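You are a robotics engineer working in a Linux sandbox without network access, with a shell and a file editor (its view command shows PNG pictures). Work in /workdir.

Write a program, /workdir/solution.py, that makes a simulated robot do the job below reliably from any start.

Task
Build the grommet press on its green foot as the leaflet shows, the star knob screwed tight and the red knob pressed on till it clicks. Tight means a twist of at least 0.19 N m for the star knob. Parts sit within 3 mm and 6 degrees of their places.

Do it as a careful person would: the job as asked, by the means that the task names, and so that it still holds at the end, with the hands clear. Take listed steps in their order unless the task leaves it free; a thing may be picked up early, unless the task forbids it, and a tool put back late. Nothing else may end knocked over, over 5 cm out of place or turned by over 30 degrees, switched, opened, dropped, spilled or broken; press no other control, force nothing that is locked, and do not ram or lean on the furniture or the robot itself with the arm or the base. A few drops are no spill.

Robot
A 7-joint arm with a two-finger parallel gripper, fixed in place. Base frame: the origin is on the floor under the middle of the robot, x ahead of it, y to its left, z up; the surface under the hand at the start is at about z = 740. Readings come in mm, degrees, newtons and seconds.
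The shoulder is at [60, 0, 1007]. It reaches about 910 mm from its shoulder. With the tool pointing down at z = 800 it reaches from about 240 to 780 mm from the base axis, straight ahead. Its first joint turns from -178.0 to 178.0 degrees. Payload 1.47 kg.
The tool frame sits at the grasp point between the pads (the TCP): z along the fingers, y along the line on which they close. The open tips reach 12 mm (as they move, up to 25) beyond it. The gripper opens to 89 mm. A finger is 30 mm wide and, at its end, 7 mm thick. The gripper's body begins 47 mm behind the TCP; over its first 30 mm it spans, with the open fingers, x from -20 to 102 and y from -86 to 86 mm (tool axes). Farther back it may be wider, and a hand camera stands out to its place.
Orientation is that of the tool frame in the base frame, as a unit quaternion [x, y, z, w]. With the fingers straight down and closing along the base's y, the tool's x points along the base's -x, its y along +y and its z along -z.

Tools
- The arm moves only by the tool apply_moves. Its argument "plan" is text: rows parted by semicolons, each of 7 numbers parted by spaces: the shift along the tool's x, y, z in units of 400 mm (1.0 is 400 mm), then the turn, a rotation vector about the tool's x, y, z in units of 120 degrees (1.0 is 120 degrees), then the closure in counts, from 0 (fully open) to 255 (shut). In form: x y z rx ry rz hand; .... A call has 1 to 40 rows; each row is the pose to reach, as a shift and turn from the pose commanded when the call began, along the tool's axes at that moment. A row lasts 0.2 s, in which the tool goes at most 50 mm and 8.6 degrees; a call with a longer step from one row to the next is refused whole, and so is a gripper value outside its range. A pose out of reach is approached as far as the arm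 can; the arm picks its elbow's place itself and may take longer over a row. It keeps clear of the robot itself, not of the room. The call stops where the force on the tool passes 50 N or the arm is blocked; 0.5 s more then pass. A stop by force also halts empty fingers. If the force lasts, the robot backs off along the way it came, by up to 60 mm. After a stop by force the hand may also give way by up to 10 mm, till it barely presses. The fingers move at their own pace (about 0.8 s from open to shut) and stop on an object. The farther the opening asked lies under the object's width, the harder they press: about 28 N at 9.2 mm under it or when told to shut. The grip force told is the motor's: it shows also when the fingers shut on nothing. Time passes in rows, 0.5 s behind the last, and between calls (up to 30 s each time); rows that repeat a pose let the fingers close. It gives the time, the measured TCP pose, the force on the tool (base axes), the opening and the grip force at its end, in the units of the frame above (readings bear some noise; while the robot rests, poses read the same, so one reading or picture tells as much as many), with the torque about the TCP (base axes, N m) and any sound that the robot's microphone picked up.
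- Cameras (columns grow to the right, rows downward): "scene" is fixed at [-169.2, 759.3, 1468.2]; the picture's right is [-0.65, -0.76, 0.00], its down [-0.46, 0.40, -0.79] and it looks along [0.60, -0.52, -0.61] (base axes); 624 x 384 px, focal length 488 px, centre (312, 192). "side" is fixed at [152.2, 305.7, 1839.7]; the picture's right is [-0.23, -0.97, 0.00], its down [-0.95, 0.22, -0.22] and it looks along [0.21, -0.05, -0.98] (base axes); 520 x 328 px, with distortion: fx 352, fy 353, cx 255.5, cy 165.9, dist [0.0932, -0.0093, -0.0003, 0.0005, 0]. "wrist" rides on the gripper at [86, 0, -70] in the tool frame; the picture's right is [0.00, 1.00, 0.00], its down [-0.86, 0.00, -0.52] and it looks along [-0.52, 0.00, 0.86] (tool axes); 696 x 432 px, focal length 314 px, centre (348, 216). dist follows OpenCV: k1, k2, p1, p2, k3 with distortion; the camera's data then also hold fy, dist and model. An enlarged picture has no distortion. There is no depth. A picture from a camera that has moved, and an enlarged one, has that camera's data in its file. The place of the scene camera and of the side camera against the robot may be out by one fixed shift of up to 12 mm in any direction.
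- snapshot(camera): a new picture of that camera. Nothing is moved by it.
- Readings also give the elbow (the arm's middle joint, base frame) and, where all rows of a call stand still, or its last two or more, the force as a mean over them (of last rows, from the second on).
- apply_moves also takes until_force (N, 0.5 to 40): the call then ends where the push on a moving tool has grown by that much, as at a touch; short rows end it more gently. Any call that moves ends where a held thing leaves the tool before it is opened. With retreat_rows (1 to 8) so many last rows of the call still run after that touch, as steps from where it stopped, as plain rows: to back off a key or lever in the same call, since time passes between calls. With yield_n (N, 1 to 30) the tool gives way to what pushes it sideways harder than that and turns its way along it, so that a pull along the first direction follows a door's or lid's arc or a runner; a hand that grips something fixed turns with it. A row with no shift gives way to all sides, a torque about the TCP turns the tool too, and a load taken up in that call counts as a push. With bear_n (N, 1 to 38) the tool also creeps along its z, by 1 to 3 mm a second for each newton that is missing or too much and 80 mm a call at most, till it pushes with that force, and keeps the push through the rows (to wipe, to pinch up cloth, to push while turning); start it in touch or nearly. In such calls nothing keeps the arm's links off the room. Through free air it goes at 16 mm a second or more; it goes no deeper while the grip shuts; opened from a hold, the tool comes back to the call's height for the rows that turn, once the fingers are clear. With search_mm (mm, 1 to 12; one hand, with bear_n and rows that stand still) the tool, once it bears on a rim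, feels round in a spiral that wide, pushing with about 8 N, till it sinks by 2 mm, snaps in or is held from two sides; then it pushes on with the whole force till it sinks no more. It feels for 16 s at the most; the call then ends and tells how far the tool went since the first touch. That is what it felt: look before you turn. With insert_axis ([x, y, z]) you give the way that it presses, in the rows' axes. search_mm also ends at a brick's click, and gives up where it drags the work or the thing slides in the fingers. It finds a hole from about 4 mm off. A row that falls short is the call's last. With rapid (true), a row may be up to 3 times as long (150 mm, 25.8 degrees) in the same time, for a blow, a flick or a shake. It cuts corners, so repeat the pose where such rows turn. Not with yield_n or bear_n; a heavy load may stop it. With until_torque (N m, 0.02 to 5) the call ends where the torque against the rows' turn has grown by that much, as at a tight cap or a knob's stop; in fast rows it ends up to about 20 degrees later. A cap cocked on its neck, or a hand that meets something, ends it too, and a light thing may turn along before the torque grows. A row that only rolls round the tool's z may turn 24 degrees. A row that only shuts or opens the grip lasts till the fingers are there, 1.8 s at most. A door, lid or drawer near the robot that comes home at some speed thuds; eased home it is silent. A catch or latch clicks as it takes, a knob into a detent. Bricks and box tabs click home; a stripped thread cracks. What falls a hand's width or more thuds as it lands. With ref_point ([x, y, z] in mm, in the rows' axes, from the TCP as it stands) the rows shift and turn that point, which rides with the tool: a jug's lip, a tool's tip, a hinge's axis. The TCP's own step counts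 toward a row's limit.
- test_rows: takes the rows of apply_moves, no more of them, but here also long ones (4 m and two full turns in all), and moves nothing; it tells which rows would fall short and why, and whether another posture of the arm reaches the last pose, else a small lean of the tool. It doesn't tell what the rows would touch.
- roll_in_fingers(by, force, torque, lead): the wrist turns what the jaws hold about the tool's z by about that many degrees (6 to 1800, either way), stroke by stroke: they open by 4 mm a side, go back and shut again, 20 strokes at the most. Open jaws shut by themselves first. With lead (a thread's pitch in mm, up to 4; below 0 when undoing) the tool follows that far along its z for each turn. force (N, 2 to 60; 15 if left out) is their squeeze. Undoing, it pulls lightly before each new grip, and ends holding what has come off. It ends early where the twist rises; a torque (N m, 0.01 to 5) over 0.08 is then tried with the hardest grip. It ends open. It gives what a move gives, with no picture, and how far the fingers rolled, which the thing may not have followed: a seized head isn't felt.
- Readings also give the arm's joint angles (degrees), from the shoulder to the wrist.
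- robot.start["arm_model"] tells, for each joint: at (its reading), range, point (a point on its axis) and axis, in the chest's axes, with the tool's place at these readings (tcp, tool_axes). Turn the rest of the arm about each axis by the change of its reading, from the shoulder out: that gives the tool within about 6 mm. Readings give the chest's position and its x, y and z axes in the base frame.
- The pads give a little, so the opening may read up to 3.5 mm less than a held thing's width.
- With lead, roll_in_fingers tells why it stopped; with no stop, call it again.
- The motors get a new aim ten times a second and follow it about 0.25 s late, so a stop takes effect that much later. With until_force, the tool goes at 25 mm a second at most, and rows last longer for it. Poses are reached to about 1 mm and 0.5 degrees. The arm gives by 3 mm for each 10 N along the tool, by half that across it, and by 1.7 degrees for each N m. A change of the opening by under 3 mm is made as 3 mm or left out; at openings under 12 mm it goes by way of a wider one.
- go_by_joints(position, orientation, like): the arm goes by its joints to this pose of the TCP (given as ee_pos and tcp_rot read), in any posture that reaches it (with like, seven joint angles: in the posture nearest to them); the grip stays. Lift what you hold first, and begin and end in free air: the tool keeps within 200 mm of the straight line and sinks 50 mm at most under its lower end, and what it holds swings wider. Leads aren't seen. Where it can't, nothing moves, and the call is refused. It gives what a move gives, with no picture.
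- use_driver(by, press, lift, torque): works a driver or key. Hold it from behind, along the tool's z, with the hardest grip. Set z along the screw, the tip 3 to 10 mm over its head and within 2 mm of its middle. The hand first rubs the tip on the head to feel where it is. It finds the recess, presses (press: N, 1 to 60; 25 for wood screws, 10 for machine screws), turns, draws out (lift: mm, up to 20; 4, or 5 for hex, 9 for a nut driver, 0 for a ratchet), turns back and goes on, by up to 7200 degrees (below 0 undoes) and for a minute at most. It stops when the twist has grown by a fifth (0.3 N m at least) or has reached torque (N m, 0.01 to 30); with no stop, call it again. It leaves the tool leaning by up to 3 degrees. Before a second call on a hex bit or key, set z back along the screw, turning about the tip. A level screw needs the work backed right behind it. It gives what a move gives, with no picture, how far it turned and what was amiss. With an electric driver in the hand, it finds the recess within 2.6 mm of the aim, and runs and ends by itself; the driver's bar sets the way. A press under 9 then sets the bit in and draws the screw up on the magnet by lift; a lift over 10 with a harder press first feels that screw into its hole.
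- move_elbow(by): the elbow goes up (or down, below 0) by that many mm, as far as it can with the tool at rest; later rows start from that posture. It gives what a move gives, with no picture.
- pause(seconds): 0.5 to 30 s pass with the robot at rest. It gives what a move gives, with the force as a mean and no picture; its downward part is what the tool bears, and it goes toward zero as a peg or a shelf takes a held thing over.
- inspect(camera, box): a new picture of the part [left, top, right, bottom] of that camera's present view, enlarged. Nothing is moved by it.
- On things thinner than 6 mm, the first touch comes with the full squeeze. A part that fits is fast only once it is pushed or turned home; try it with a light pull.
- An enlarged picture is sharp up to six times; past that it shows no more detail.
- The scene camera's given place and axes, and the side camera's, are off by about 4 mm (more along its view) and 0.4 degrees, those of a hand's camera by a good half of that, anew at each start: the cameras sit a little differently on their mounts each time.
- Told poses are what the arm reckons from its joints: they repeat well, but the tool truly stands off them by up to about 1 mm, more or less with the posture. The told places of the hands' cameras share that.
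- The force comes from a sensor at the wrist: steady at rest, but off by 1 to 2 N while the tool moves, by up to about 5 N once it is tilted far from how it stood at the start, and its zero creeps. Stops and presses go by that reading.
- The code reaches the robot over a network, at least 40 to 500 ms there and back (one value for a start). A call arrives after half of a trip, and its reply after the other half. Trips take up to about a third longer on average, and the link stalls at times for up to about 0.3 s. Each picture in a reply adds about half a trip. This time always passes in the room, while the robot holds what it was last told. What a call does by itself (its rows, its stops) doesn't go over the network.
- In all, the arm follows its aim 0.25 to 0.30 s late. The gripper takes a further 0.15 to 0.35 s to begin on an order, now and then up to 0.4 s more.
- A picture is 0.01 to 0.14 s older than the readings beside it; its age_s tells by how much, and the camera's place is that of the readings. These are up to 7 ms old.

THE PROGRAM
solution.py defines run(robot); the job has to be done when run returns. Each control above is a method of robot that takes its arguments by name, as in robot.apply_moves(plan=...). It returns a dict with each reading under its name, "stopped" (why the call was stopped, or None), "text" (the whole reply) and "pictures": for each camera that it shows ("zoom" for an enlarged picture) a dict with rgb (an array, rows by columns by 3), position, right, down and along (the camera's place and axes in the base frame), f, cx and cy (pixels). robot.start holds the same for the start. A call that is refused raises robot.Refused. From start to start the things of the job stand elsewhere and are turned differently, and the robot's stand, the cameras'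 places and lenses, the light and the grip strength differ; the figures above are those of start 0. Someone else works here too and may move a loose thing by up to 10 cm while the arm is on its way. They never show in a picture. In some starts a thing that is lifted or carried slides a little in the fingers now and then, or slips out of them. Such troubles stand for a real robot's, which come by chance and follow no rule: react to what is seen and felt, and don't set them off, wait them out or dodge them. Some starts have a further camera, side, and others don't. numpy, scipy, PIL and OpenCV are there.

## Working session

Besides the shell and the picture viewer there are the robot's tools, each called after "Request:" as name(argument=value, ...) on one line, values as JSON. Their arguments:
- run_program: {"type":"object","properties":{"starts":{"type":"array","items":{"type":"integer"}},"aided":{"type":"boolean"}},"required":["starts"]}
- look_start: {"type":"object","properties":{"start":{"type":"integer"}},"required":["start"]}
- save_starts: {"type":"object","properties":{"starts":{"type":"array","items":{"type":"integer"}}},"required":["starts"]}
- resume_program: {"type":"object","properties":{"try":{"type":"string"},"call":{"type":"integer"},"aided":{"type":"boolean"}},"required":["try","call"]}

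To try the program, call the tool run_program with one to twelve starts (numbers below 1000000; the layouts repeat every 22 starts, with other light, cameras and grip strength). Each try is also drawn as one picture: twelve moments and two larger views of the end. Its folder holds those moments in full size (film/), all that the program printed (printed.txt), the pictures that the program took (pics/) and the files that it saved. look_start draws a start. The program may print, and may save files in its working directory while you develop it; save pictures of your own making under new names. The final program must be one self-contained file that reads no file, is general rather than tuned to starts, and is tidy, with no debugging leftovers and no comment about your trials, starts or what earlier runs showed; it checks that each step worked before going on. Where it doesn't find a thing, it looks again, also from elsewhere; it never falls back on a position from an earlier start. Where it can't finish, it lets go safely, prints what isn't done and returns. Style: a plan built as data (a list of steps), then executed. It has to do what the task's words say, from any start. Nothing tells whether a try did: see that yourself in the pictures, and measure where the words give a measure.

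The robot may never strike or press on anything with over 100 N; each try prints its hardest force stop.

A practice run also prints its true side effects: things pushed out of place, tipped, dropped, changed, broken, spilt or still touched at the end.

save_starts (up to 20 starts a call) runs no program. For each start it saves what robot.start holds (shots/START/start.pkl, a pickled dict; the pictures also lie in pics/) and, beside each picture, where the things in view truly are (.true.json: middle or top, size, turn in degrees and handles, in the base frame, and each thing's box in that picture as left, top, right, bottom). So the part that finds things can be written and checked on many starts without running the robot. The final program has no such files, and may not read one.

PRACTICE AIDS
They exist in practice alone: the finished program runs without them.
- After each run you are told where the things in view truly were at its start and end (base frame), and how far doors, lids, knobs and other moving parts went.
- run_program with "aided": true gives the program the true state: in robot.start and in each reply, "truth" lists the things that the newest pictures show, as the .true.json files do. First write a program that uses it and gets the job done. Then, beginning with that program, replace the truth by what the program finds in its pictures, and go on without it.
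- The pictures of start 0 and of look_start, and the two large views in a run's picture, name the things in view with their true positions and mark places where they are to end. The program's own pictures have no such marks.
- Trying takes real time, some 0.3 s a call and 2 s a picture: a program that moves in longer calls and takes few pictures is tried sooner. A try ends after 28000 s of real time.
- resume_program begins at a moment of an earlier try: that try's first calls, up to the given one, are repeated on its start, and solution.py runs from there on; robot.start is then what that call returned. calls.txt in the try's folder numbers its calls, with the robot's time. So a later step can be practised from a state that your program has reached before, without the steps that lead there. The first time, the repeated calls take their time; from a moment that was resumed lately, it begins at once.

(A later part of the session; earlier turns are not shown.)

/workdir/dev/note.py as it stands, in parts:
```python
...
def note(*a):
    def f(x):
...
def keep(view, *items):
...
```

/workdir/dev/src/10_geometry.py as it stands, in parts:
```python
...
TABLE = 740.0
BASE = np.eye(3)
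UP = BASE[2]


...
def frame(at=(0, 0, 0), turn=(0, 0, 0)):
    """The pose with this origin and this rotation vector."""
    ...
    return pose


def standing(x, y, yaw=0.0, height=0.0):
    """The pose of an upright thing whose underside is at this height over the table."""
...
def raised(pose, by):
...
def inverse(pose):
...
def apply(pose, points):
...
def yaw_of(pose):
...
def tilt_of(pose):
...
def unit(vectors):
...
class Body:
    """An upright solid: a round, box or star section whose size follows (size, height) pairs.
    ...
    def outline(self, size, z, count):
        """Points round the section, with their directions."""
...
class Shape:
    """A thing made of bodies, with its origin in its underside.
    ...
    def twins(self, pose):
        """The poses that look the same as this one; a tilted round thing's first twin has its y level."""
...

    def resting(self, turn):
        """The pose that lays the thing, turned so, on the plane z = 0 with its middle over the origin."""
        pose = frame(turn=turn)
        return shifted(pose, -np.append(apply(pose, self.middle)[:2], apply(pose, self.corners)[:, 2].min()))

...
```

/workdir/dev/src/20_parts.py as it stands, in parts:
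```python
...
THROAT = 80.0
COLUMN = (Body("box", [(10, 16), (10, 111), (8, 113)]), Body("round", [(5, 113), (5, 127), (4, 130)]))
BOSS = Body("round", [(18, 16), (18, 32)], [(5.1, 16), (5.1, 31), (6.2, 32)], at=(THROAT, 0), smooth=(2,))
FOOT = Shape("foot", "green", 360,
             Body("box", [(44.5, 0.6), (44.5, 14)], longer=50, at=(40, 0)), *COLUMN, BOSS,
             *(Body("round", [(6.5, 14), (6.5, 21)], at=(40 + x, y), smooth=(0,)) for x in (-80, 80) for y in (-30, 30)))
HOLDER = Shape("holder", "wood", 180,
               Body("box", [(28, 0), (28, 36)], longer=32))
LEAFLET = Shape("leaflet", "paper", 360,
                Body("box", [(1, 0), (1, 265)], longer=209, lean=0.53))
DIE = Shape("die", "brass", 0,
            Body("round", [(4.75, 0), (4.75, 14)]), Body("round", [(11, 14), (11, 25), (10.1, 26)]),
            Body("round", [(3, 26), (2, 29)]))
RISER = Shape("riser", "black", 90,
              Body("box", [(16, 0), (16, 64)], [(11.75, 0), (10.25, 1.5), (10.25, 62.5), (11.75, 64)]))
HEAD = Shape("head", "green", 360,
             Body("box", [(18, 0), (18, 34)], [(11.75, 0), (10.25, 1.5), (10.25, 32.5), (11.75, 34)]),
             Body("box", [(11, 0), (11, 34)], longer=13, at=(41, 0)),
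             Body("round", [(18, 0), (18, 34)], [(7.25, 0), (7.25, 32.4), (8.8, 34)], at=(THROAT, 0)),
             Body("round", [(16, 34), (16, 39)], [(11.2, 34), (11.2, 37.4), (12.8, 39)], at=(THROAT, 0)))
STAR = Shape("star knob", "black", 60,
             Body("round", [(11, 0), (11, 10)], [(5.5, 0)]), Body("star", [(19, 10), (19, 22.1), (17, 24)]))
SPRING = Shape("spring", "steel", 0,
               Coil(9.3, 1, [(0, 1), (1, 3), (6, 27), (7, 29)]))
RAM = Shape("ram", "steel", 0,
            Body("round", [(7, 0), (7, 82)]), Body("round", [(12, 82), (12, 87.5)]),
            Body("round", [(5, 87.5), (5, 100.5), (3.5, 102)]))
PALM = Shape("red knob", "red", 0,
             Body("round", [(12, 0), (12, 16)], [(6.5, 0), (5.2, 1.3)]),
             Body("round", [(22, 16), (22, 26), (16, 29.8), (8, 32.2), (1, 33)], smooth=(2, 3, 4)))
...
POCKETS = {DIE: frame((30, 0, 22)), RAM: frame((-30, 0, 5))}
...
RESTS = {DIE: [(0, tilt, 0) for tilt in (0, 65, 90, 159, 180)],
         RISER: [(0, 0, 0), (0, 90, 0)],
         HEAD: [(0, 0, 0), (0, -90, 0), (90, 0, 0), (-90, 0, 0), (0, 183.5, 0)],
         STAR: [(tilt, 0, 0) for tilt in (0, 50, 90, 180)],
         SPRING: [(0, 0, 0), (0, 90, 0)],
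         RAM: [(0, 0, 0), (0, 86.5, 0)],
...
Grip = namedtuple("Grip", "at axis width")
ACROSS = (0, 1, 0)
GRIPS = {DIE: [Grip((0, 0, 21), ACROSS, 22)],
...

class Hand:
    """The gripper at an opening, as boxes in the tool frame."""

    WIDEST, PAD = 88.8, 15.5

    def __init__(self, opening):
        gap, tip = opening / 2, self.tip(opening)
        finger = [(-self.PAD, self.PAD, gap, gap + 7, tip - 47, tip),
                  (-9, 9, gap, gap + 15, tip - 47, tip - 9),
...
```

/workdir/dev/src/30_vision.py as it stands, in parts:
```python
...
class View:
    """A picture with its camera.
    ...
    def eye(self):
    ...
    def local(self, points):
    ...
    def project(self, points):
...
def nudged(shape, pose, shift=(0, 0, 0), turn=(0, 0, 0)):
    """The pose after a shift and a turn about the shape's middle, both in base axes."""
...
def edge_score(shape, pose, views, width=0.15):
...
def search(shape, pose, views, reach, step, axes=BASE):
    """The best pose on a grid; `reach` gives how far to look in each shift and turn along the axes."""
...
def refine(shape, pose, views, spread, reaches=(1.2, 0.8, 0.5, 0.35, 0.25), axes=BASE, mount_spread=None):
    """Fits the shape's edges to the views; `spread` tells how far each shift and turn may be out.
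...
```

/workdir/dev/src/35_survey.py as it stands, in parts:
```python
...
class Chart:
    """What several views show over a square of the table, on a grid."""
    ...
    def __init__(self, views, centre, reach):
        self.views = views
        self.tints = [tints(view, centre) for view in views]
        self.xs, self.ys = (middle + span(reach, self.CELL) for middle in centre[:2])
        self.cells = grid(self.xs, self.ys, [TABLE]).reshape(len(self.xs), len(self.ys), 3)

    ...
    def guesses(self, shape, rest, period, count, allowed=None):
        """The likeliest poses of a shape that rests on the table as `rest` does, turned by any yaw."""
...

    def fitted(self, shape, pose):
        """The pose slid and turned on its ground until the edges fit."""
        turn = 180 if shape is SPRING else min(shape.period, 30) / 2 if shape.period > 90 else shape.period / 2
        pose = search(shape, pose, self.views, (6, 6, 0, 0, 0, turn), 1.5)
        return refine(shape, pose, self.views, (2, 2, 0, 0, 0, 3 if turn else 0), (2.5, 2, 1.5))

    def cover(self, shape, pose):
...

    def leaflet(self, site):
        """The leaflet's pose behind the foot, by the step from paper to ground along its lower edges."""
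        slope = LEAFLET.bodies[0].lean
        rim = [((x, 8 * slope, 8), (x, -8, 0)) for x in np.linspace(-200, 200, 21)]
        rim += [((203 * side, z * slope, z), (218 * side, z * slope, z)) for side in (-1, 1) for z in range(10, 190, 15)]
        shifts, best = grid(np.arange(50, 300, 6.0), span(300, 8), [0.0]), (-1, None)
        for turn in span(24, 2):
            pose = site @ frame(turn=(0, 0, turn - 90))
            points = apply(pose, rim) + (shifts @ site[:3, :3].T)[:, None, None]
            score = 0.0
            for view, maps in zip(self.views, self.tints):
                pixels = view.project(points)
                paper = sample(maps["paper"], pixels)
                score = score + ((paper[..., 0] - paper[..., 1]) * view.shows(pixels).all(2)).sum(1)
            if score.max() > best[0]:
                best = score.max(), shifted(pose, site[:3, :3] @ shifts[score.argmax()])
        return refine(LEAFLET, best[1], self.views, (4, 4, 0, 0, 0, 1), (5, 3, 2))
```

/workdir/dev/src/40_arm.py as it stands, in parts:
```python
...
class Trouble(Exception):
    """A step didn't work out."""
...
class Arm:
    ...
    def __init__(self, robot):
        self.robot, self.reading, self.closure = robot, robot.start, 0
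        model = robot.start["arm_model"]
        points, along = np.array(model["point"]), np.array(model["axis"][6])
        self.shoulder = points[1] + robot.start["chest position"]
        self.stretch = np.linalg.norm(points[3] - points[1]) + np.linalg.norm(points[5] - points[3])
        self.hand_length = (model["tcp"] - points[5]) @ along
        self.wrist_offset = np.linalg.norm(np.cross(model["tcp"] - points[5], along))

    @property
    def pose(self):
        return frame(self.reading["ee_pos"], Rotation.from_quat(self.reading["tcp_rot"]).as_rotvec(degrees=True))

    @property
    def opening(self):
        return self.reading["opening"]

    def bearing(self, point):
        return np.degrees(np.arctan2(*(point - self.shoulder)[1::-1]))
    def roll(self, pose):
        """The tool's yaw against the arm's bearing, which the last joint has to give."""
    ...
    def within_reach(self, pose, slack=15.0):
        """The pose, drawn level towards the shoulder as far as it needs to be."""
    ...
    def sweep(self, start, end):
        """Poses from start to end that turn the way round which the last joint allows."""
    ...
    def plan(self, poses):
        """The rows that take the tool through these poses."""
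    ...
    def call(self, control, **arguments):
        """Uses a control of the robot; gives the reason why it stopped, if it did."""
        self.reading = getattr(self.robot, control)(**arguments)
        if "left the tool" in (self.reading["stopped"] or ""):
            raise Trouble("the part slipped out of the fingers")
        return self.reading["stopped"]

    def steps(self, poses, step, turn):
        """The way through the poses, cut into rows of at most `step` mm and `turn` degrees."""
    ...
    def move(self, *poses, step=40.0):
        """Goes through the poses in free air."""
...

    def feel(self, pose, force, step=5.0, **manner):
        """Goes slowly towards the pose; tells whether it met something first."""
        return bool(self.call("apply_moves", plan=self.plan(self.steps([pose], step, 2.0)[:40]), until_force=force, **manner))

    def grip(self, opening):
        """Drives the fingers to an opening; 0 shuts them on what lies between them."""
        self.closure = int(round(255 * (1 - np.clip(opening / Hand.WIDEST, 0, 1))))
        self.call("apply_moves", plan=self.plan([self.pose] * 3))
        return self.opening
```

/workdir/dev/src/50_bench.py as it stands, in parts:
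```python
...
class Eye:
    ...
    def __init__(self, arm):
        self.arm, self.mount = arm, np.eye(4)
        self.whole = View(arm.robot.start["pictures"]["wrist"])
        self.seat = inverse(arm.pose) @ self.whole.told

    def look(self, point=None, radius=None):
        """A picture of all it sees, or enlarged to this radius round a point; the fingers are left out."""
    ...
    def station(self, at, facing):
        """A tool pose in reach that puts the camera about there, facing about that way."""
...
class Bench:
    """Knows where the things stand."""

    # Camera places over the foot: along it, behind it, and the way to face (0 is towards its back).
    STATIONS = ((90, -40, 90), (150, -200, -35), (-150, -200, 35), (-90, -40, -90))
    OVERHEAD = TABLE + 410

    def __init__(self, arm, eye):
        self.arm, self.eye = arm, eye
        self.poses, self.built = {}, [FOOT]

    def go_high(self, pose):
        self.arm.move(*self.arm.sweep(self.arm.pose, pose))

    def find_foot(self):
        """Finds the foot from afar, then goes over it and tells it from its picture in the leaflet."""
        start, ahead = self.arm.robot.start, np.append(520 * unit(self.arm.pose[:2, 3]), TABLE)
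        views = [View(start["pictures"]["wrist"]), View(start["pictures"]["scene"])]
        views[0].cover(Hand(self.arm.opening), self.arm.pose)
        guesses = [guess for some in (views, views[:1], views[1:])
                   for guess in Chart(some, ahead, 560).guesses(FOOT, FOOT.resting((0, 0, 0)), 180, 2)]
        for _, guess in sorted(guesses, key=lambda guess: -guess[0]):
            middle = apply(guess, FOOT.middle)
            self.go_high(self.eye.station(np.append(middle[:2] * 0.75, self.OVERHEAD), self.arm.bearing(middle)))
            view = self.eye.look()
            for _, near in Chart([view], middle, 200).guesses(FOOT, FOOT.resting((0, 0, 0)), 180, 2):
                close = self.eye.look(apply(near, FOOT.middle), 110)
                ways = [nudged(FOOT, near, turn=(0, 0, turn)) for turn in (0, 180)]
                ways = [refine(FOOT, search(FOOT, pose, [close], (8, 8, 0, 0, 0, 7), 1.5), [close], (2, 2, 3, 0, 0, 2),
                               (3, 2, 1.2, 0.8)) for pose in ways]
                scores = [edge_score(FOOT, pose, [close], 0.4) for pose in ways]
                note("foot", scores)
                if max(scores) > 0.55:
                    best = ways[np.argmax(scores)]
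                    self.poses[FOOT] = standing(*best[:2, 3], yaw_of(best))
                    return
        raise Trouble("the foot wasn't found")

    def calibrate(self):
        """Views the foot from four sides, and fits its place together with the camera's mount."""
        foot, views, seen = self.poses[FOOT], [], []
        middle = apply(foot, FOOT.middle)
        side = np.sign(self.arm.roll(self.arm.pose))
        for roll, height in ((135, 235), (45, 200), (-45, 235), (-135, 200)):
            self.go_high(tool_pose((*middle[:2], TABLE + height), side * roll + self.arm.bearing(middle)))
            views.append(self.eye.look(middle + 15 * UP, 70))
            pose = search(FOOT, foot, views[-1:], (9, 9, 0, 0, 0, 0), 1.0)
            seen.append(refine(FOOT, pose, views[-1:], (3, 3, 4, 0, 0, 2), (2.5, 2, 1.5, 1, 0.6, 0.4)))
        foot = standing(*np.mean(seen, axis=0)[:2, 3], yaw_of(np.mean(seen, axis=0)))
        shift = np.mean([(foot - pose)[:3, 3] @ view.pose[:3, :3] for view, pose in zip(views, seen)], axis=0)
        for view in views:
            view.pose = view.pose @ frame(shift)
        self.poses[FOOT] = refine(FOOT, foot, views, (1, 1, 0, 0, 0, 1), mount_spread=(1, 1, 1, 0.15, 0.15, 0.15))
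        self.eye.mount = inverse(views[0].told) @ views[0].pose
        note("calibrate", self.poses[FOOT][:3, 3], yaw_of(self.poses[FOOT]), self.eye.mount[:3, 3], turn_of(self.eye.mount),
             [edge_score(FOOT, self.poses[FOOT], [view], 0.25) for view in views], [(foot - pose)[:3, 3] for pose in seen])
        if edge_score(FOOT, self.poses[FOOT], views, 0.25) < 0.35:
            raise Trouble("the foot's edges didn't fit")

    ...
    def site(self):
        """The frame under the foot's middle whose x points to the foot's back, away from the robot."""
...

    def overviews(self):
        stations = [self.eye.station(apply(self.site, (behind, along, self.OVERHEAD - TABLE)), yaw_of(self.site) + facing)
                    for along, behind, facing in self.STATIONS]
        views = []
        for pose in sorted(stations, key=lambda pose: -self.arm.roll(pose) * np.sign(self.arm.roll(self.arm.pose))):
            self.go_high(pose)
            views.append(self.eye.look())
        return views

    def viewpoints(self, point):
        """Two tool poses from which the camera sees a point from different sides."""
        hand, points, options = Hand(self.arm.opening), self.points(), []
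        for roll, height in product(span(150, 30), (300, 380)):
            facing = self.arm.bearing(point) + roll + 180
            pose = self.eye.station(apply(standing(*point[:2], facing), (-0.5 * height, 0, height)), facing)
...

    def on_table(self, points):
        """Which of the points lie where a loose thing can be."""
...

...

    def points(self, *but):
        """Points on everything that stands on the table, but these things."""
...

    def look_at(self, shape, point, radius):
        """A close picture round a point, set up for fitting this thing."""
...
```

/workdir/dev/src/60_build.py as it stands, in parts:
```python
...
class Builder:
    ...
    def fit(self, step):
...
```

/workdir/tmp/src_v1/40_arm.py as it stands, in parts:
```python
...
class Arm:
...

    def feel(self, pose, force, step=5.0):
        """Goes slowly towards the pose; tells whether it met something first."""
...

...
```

View /workdir/tmp/a1.png

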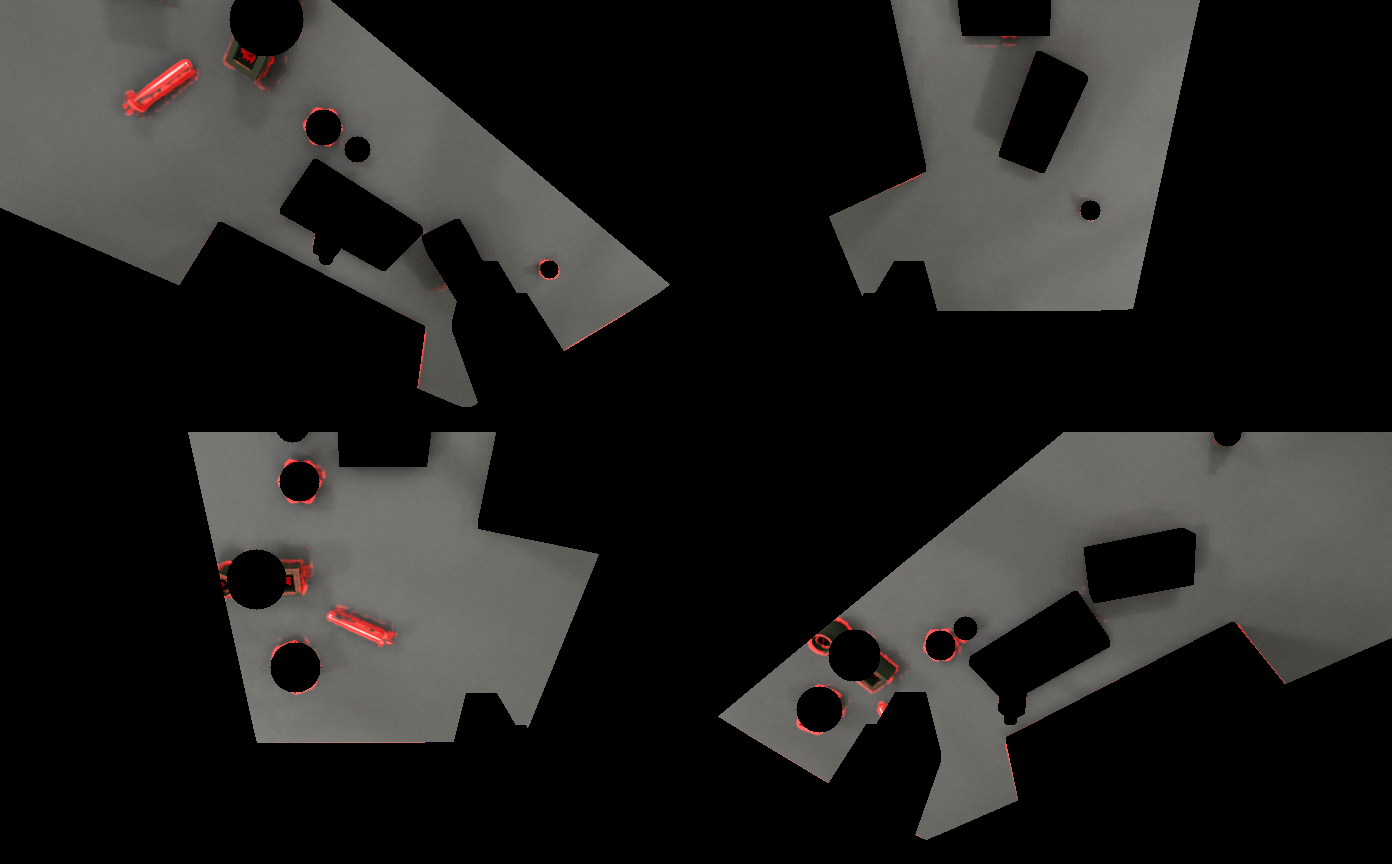

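```bash
cd /workdir/dev; cp -r src /workdir/tmp/src_before_recovery; python3 - <<'EOF'
p='src/10_geometry.py'; s=open(p).read()
s=s.replace('''    def resting(self, turn):''','''    def yaws(self, pose):
        """How far the thing has to be turned on its ground to look the same again."""
        return 360 if 5 < tilt_of(pose) < 175 else self.period

    def spins(self, pose):
        """The twins that pictures tell from the pose, which only a coil has."""
        coiled = isinstance(self.bodies[0], Coil)
        return [pose @ frame(turn=(0, 0, turn)) for turn in range(0, 360, 24 if coiled else 360)]

    def resting(self, turn):''')
open(p,'w').write(s)

p='src/20_parts.py'; s=open(p).read()
a=s.index('FOOT = Shape('); b=s.index('HOLDER = ')
s=s[:a]+'''BOLTS = [Body("round", [(6.5, 14), (6.5, 21)], at=(40 + x, y), smooth=(0,)) for x in (-80, 80) for y in (-30, 30)]
FOOT = Shape("foot", "green", 360,
             Body("box", [(44.5, 0.6), (44.5, 14)], longer=50, at=(40, 0)), *COLUMN, BOSS, *BOLTS)
FITTINGS = Shape("fittings", "steel", 360,
                 *COLUMN, *BOLTS)
'''+s[b:]
a=s.index('ACROSS = '); b=s.index('class Hand')
s=s[:a]+'''X, Y, Z = BASE
GRIPS = {DIE: [Grip((0, 0, 21), Y, 22), Grip((0, 0, 17.5), Y, 22)],
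         RISER: [Grip((0, 0, 56), Y, 32), Grip((0, 0, 40), Y, 32), Grip((0, 0, 32), Z, 64)],
         HEAD: [Grip((41, 0, 17), Y, 22), Grip((THROAT, 0, 17), Y, 36), Grip((0, 0, 17), Y, 36),
                Grip((41, 0, 17), Z, 34), Grip((THROAT, 0, 19.5), Z, 39)],
         STAR: [Grip((0, 0, 17), Y, 36.5), Grip((0, 0, 17), X, 42.6), Grip((0, 0, 14), X, 42.6), Grip((0, 0, 12), Z, 24)],
         SPRING: [Grip((0, 0, 20), Y, 20.6), Grip((0, 0, 15), Y, 20.6), Grip((0, 0, 15), Z, 30)],
         RAM: [Grip((0, 0, 85), Y, 24), Grip((0, 0, 50), Y, 14), Grip((0, 0, 40), Y, 14)],
         PALM: [Grip((0, 0, 21), Y, 44), Grip((0, 0, 19), Y, 44), Grip((0, 0, 7), Y, 24), Grip((0, 0, 16.5), Z, 33)]}


'''+s[b:]
s=s.replace("X, Y, Z = BASE\n","")
open(p,'w').write(s)
p='src/10_geometry.py'; s=open(p).read()
s=s.replace("UP = BASE[2]\n","X, Y, Z = BASE\nUP = Z\n")
open(p,'w').write(s)

p='src/30_vision.py'; s=open(p).read()
s+='''

def best_of(shape, poses, views, width=0.25):
    """The pose whose edges match the views best, with its score."""
    return max(((edge_score(shape, pose, views, width), pose) for pose in poses), key=lambda find: find[0])


def slid(shape, pose, views, reach):
    """The pose of a resting thing, slid and turned on its ground until its edges fit."""
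    turn = min(1.5 * reach, shape.yaws(pose) / 2)
    spins = shape.spins(pose) if reach > 3 else [pose]
    if len(spins) > 1:
        pose = best_of(shape, [search(shape, pose, views, (reach, reach, 0, 0, 0, turn), 1.0) for pose in spins], views, 0.4)[1]
        reach, turn = 1.5, 10
    sag = 0.0 if tilt_of(pose) < 2 else 1.0
    return fitted(shape, pose, views, (reach, reach, 0, 0, 0, turn), 0.7, spread=(0.7, 0.7, 0.3, sag, sag, min(turn, 3)))


def settled(part, views, at, grounds):
    """The best pose, with its score, for a part that has come to rest in some way near a point."""
    step, found = max(1.5, part.radius / 22), []
    for turn, ground in product(RESTS[part], grounds):
        rest = standing(*at[:2], 0, ground) @ part.resting(turn)
        pose = search(part, rest, views, (14, 14, 0, 0, 0, part.yaws(rest) / 2), step)
        found.append(best_of(part, [slid(part, pose, views, 3.5)], views))
    found.sort(key=lambda find: -find[0])
    if found[0][0] < 0.5:
        propped = [search(part, raised(pose, 6), views, (8, 8, 10, 22, 22, 15), 1.6 * step) for _, pose in found[:2]]
        propped = [fitted(part, pose, views, (2, 2, 2, 4, 4, 4), 0.6 * step) for pose in propped]
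        score, pose = best_of(part, propped, views)
        found.append((score - 0.08, pose))
    return max(found, key=lambda find: find[0])


def perched(part, seat, depth, views):
    """The best pose, with its score, for a part that is on its seat or up to `depth` short of it."""
    start = raised(seat, depth / 2)
    turn = 30 if part is STAR else 2 if part.period else 0
    found = [search(part, pose, views, (0.7, 0.7, depth / 2 + 2, 0, 0, turn), 0.7) for pose in part.spins(start)]
    pose = best_of(part, found, views, 0.3)[1]
    return best_of(part, [refine(part, pose, views, (0.3, 0.3, 0.7, 0.3, 0.3, 2 if turn or len(found) > 1 else 0))], views)
'''
open(p,'w').write(s)

p='src/35_survey.py'; s=open(p).read()
s=s.replace('''        self.views = views
        self.tints =''','''        self.views, self.masks = views, [view.free.copy() for view in views]
        self.tints =''')
a=s.index('    def fitted(self'); b=s.index('    def leaflet(self')
s=s[:a]+'''    def finds(self, shape, turns, allowed):
        """Where a thing may lie that rests in one of these ways, the likeliest place first."""
        found = []
        for rest in map(shape.resting, turns):
            yaws = shape.yaws(rest)
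            long = shape.radius > 45
            for score, guess in self.guesses(shape, rest, min(yaws, 180), 3, allowed):
                ways = [nudged(shape, guess, turn=(0, 0, turn)) for turn in ((0, 180) if long and yaws == 360 else (0,))]
                turn = min(yaws / 2, 15 if long else 180)
                ways = [search(shape, spin, self.views, (6, 6, 0, 0, 0, turn), 1.5) for way in ways for spin in shape.spins(way)[::5]]
                pose = refine(shape, best_of(shape, ways, self.views, 0.8)[1], self.views, (2, 2, 0, 0, 0, min(turn, 3)), (2.5, 2, 1.5))
                found.append((score + edge_score(shape, pose, self.views, 0.8), pose))
        places = []
        for _, pose in sorted(found, key=lambda find: -find[0]):
            if all(np.linalg.norm(apply(pose, shape.middle) - apply(other, shape.middle)) > 25 for other in places):
                places.append(pose)
        note("finds", shape.name, sorted([find[0] for find in found])[::-1][:4], [apply(pose, shape.middle) for pose in places[:3]])
        return places

    def leave_out(self, things, outline=None):
        """Leaves out the pixels of these things, and those outside the outline of these points."""
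        for view, mask in zip(self.views, self.masks):
            view.free = mask.copy()
            for shape, pose in things:
                view.cover(shape, pose, 2.0)
            if outline is not None:
                pixels = np.round(view.project(outline[view.local(outline)[:, 2] > 50])).astype(np.int32)
                view.free &= cv2.fillConvexPoly(np.zeros_like(mask), cv2.convexHull(pixels), 1)

'''+s[b:]
open(p,'w').write(s)

p='src/40_arm.py'; s=open(p).read()
s=s.replace("self.robot, self.reading, self.closure = robot, robot.start, 0","self.robot, self.reading, self.closure, self.heard = robot, robot.start, 0, \"\"")
s=s.replace('''        self.reading = getattr(self.robot, control)(**arguments)
''','''        try:
            self.reading = getattr(self.robot, control)(**arguments)
        except self.robot.Refused as refusal:
            raise Trouble(f"the robot refused a move: {refusal}") from None
        self.heard += f" {self.reading.get('heard', '')}"
''')
s=s.replace('''    def grip(self, opening):''','''    def grope(self):
        """Bears down on a rim and feels round for the hole."""
        self.call("apply_moves", plan=self.plan([self.pose] * 3), bear_n=10, search_mm=4,
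                  insert_axis=(-UP @ self.pose[:3, :3]).tolist())

    def grip(self, opening):''')
s=s.replace('''    def feel(self, pose, force, step=5.0, **manner):''','''    def feel(self, pose, force, step=5.0):''').replace("until_force=force, **manner))","until_force=force))")
open(p,'w').write(s)

p='src/50_bench.py'; s=open(p).read()
s=s.replace('''        self.whole = View(arm.robot.start["pictures"]["wrist"])
''','''        self.whole = View(arm.robot.snapshot(camera="wrist")["pictures"]["wrist"])
''')
s=s.replace('''    OVERHEAD = TABLE + 410
''','''    OVERHEAD = TABLE + 410
    # The table top's middle and half sizes, in the frame of the site.
    TOP = (48, 0), (258, 548)
''')
s=s.replace("self.poses, self.built = {}, [FOOT]","self.poses, self.surveys = {}, 0")
s=s.replace('''        self.arm.move(*self.arm.sweep(self.arm.pose, pose))

    def find_foot''','''        """Goes to a pose over everything that stands on the table."""
        here = self.arm.pose
        up = self.arm.within_reach(raised(here, max(0, min(pose[2, 3], TABLE + 300) - here[2, 3])))
        self.arm.move(up)
        self.arm.move(*self.arm.sweep(self.arm.pose, pose))

    def find_foot''')
s=s.replace('''        start, ahead = self.arm.robot.start, np.append(520 * unit(self.arm.pose[:2, 3]), TABLE)
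        views = [View(start["pictures"]["wrist"]), View(start["pictures"]["scene"])]
        views[0].cover(Hand(self.arm.opening), self.arm.pose)
''','''        ahead = np.append(520 * unit(self.arm.pose[:2, 3]), TABLE)
        views = [self.eye.look(), View(self.arm.robot.snapshot(camera="scene")["pictures"]["scene"])]
''')
s=s.replace('''                    self.poses[FOOT] = standing(*best[:2, 3], yaw_of(best))
                    return
''','''                    return standing(*best[:2, 3], yaw_of(best))
''')
s=s.replace('''    def calibrate(self):''','''    def calibrate(self, foot):''').replace('''        foot, views, seen = self.poses[FOOT], [], []
''','''        views, seen = [], []
''')
a=s.index("        self.poses[FOOT] = refine(FOOT, foot, views, (1, 1"); b=s.index("    @property\n    def site")
s=s[:a]+'''        foot = refine(FOOT, foot, views, (1, 1, 0, 0, 0, 1), mount_spread=(1, 1, 1, 0.15, 0.15, 0.15))
        note("calibrate", foot[:3, 3], yaw_of(foot), [edge_score(FOOT, foot, [view], 0.25) for view in views])
        if edge_score(FOOT, foot, views, 0.25) < 0.35:
            raise Trouble("the foot's edges didn't fit")
        self.poses[FOOT], self.eye.mount = foot, inverse(views[0].told) @ views[0].pose

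'''+s[b:]
a=s.index("    def overviews(self)"); b=s.index("    def viewpoints")
s=s[:a]+'''    def overviews(self):
        """A chart from four places over the table, which differ from one time to the next."""
        spread, swing = ((1, 0), (1.5, 20), (0.6, -20))[self.surveys % 3]
        stations = [self.eye.station(apply(self.site, (behind, spread * along, self.OVERHEAD - TABLE)),
                                     yaw_of(self.site) + facing + swing * np.sign(along))
                    for along, behind, facing in self.STATIONS]
        views = []
        for pose in sorted(stations, key=lambda pose: -self.arm.roll(pose) * np.sign(self.arm.roll(self.arm.pose))):
            self.go_high(pose)
            views.append(self.eye.look())
        self.surveys += 1
        return Chart(views, self.site[:3, 3], 620)

'''+s[b:]
a=s.index("    def on_table(self"); b=s.index("    def points(self")
s=s[:a]+'''    def inside(self, points, margin=0.0):
        """Which of the points lie over the table top, or no farther than the margin beyond it."""
        return (np.abs(apply(inverse(self.site), points)[..., :2] - self.TOP[0]) < np.add(self.TOP[1], margin)).all(-1)

    def on_table(self, points):
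        """Which of the points lie where a loose thing can be."""
        leaflet = apply(inverse(self.poses[LEAFLET]), points)
        return self.inside(points, 12) & ~((np.abs(leaflet[..., 0]) < 210) & (leaflet[..., 1] > 0))

    def spot(self, chart, shape, turns, on_foot=False):
        """The places where the chart may show a thing, apart from all that is known."""
        steel = shape.tint == "steel"
        known = [(FITTINGS if other is FOOT and on_foot else other, pose) for other, pose in self.poses.items()
                 if steel or other is not LEAFLET]
        chart.leave_out(known, chart.cells[self.inside(chart.cells)][::7] if steel else None)
        return chart.finds(shape, turns, self.on_table)

    def survey(self):
        """Finds the leaflet, and the things as they stand at first; what it misses is looked for when it's needed."""
        chart = self.overviews()
        self.poses[LEAFLET] = chart.leaflet(self.site)
        for shape in (HOLDER, PALM, HEAD, RISER, STAR, SPRING):
            places = self.spot(chart, shape, [(0, 0, 0)])
            if places and shape is HOLDER:
                places = sorted(HOLDER.twins(places[0]), key=lambda pose: -chart.likeness(DIE, pose @ POCKETS[DIE])
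                                - edge_score(RAM, pose @ POCKETS[RAM], chart.views, 0.8))
                self.poses.update({part: places[0] @ pocket for part, pocket in POCKETS.items()})
            if places:
                self.poses[shape] = places[0]

    def take_stock(self, parts, seats):
        """Looks over the table again for the first of these parts, and for the others if they have moved.

        `seats` gives, for a part that may be on its seat, that pose and its depth.
        """
        self.poses.pop(parts[0], None)
        chart = self.overviews()
        for shape in (HOLDER, *parts):
            if shape in self.poses and edge_score(shape, self.poses[shape], chart.views, 0.8) < 0.3:
                note("gone", shape.name, edge_score(shape, self.poses[shape], chart.views, 0.8))
                del self.poses[shape]
        if HOLDER not in self.poses:
            self.poses.update(zip([HOLDER], self.spot(chart, HOLDER, [(0, 0, 0)])))
        for part in sorted(parts, key=lambda part: part.tint == "steel"):
            if part not in self.poses:
                sockets = seats.get(part, [])
                if part in POCKETS and HOLDER in self.poses:
                    sockets = sockets + [(pose @ POCKETS[part], 12) for pose in HOLDER.twins(self.poses[HOLDER])]
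                self.locate(part, chart, sockets)

    def sightings(self, part, chart, sockets):
        """Looks closely wherever a part may be, one place after the other, and gives the best pose there with its score."""
        for on_foot in (False, True):
            for pose in self.spot(chart, part, RESTS[part], on_foot)[:1 if on_foot else 2]:
                middle = apply(pose, part.middle)
                views = self.look_round(part, middle, 25)
                grounds = [0] + [height for shape, height in ((FOOT, 16), (HOLDER, 36)) if shape in self.poses
                                 and shape.depth(apply(inverse(self.poses[shape]), (*middle[:2], TABLE + 7))) > -5]
                yield views, *settled(part, views, middle, grounds)
                while sockets:
                    seat, depth = sockets.pop()
                    views = self.look_round(part, apply(raised(seat, depth / 2), part.middle), depth / 2 + 8)
                    yield views, *perched(part, seat, depth, views)

    def locate(self, part, chart, sockets):
        best = 0.45
        found = None
        for views, score, pose in self.sightings(part, chart, sockets):
            likeness = Chart(views, pose[:3, 3], 30).likeness(part, pose)
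            note("sighting", part.name, apply(pose, part.middle), "tilt", tilt_of(pose), "score", score, likeness, [keep(view, (part, pose)) for view in views])
            if score > best and likeness > 0.1:
                best, found = score, pose
            if best > 0.53:
                break
        if found is not None:
            self.poses[part] = found

'''+s[b:]
s+='''
    def look_round(self, part, point, margin):
        """Close pictures round a point from two sides."""
        views = []
        for pose in self.viewpoints(point):
            self.go_high(pose)
            views.append(self.look_at(part, point, part.radius + margin))
        return views
'''
open(p,'w').write(s)
EOF
```

```text
(no output)
```

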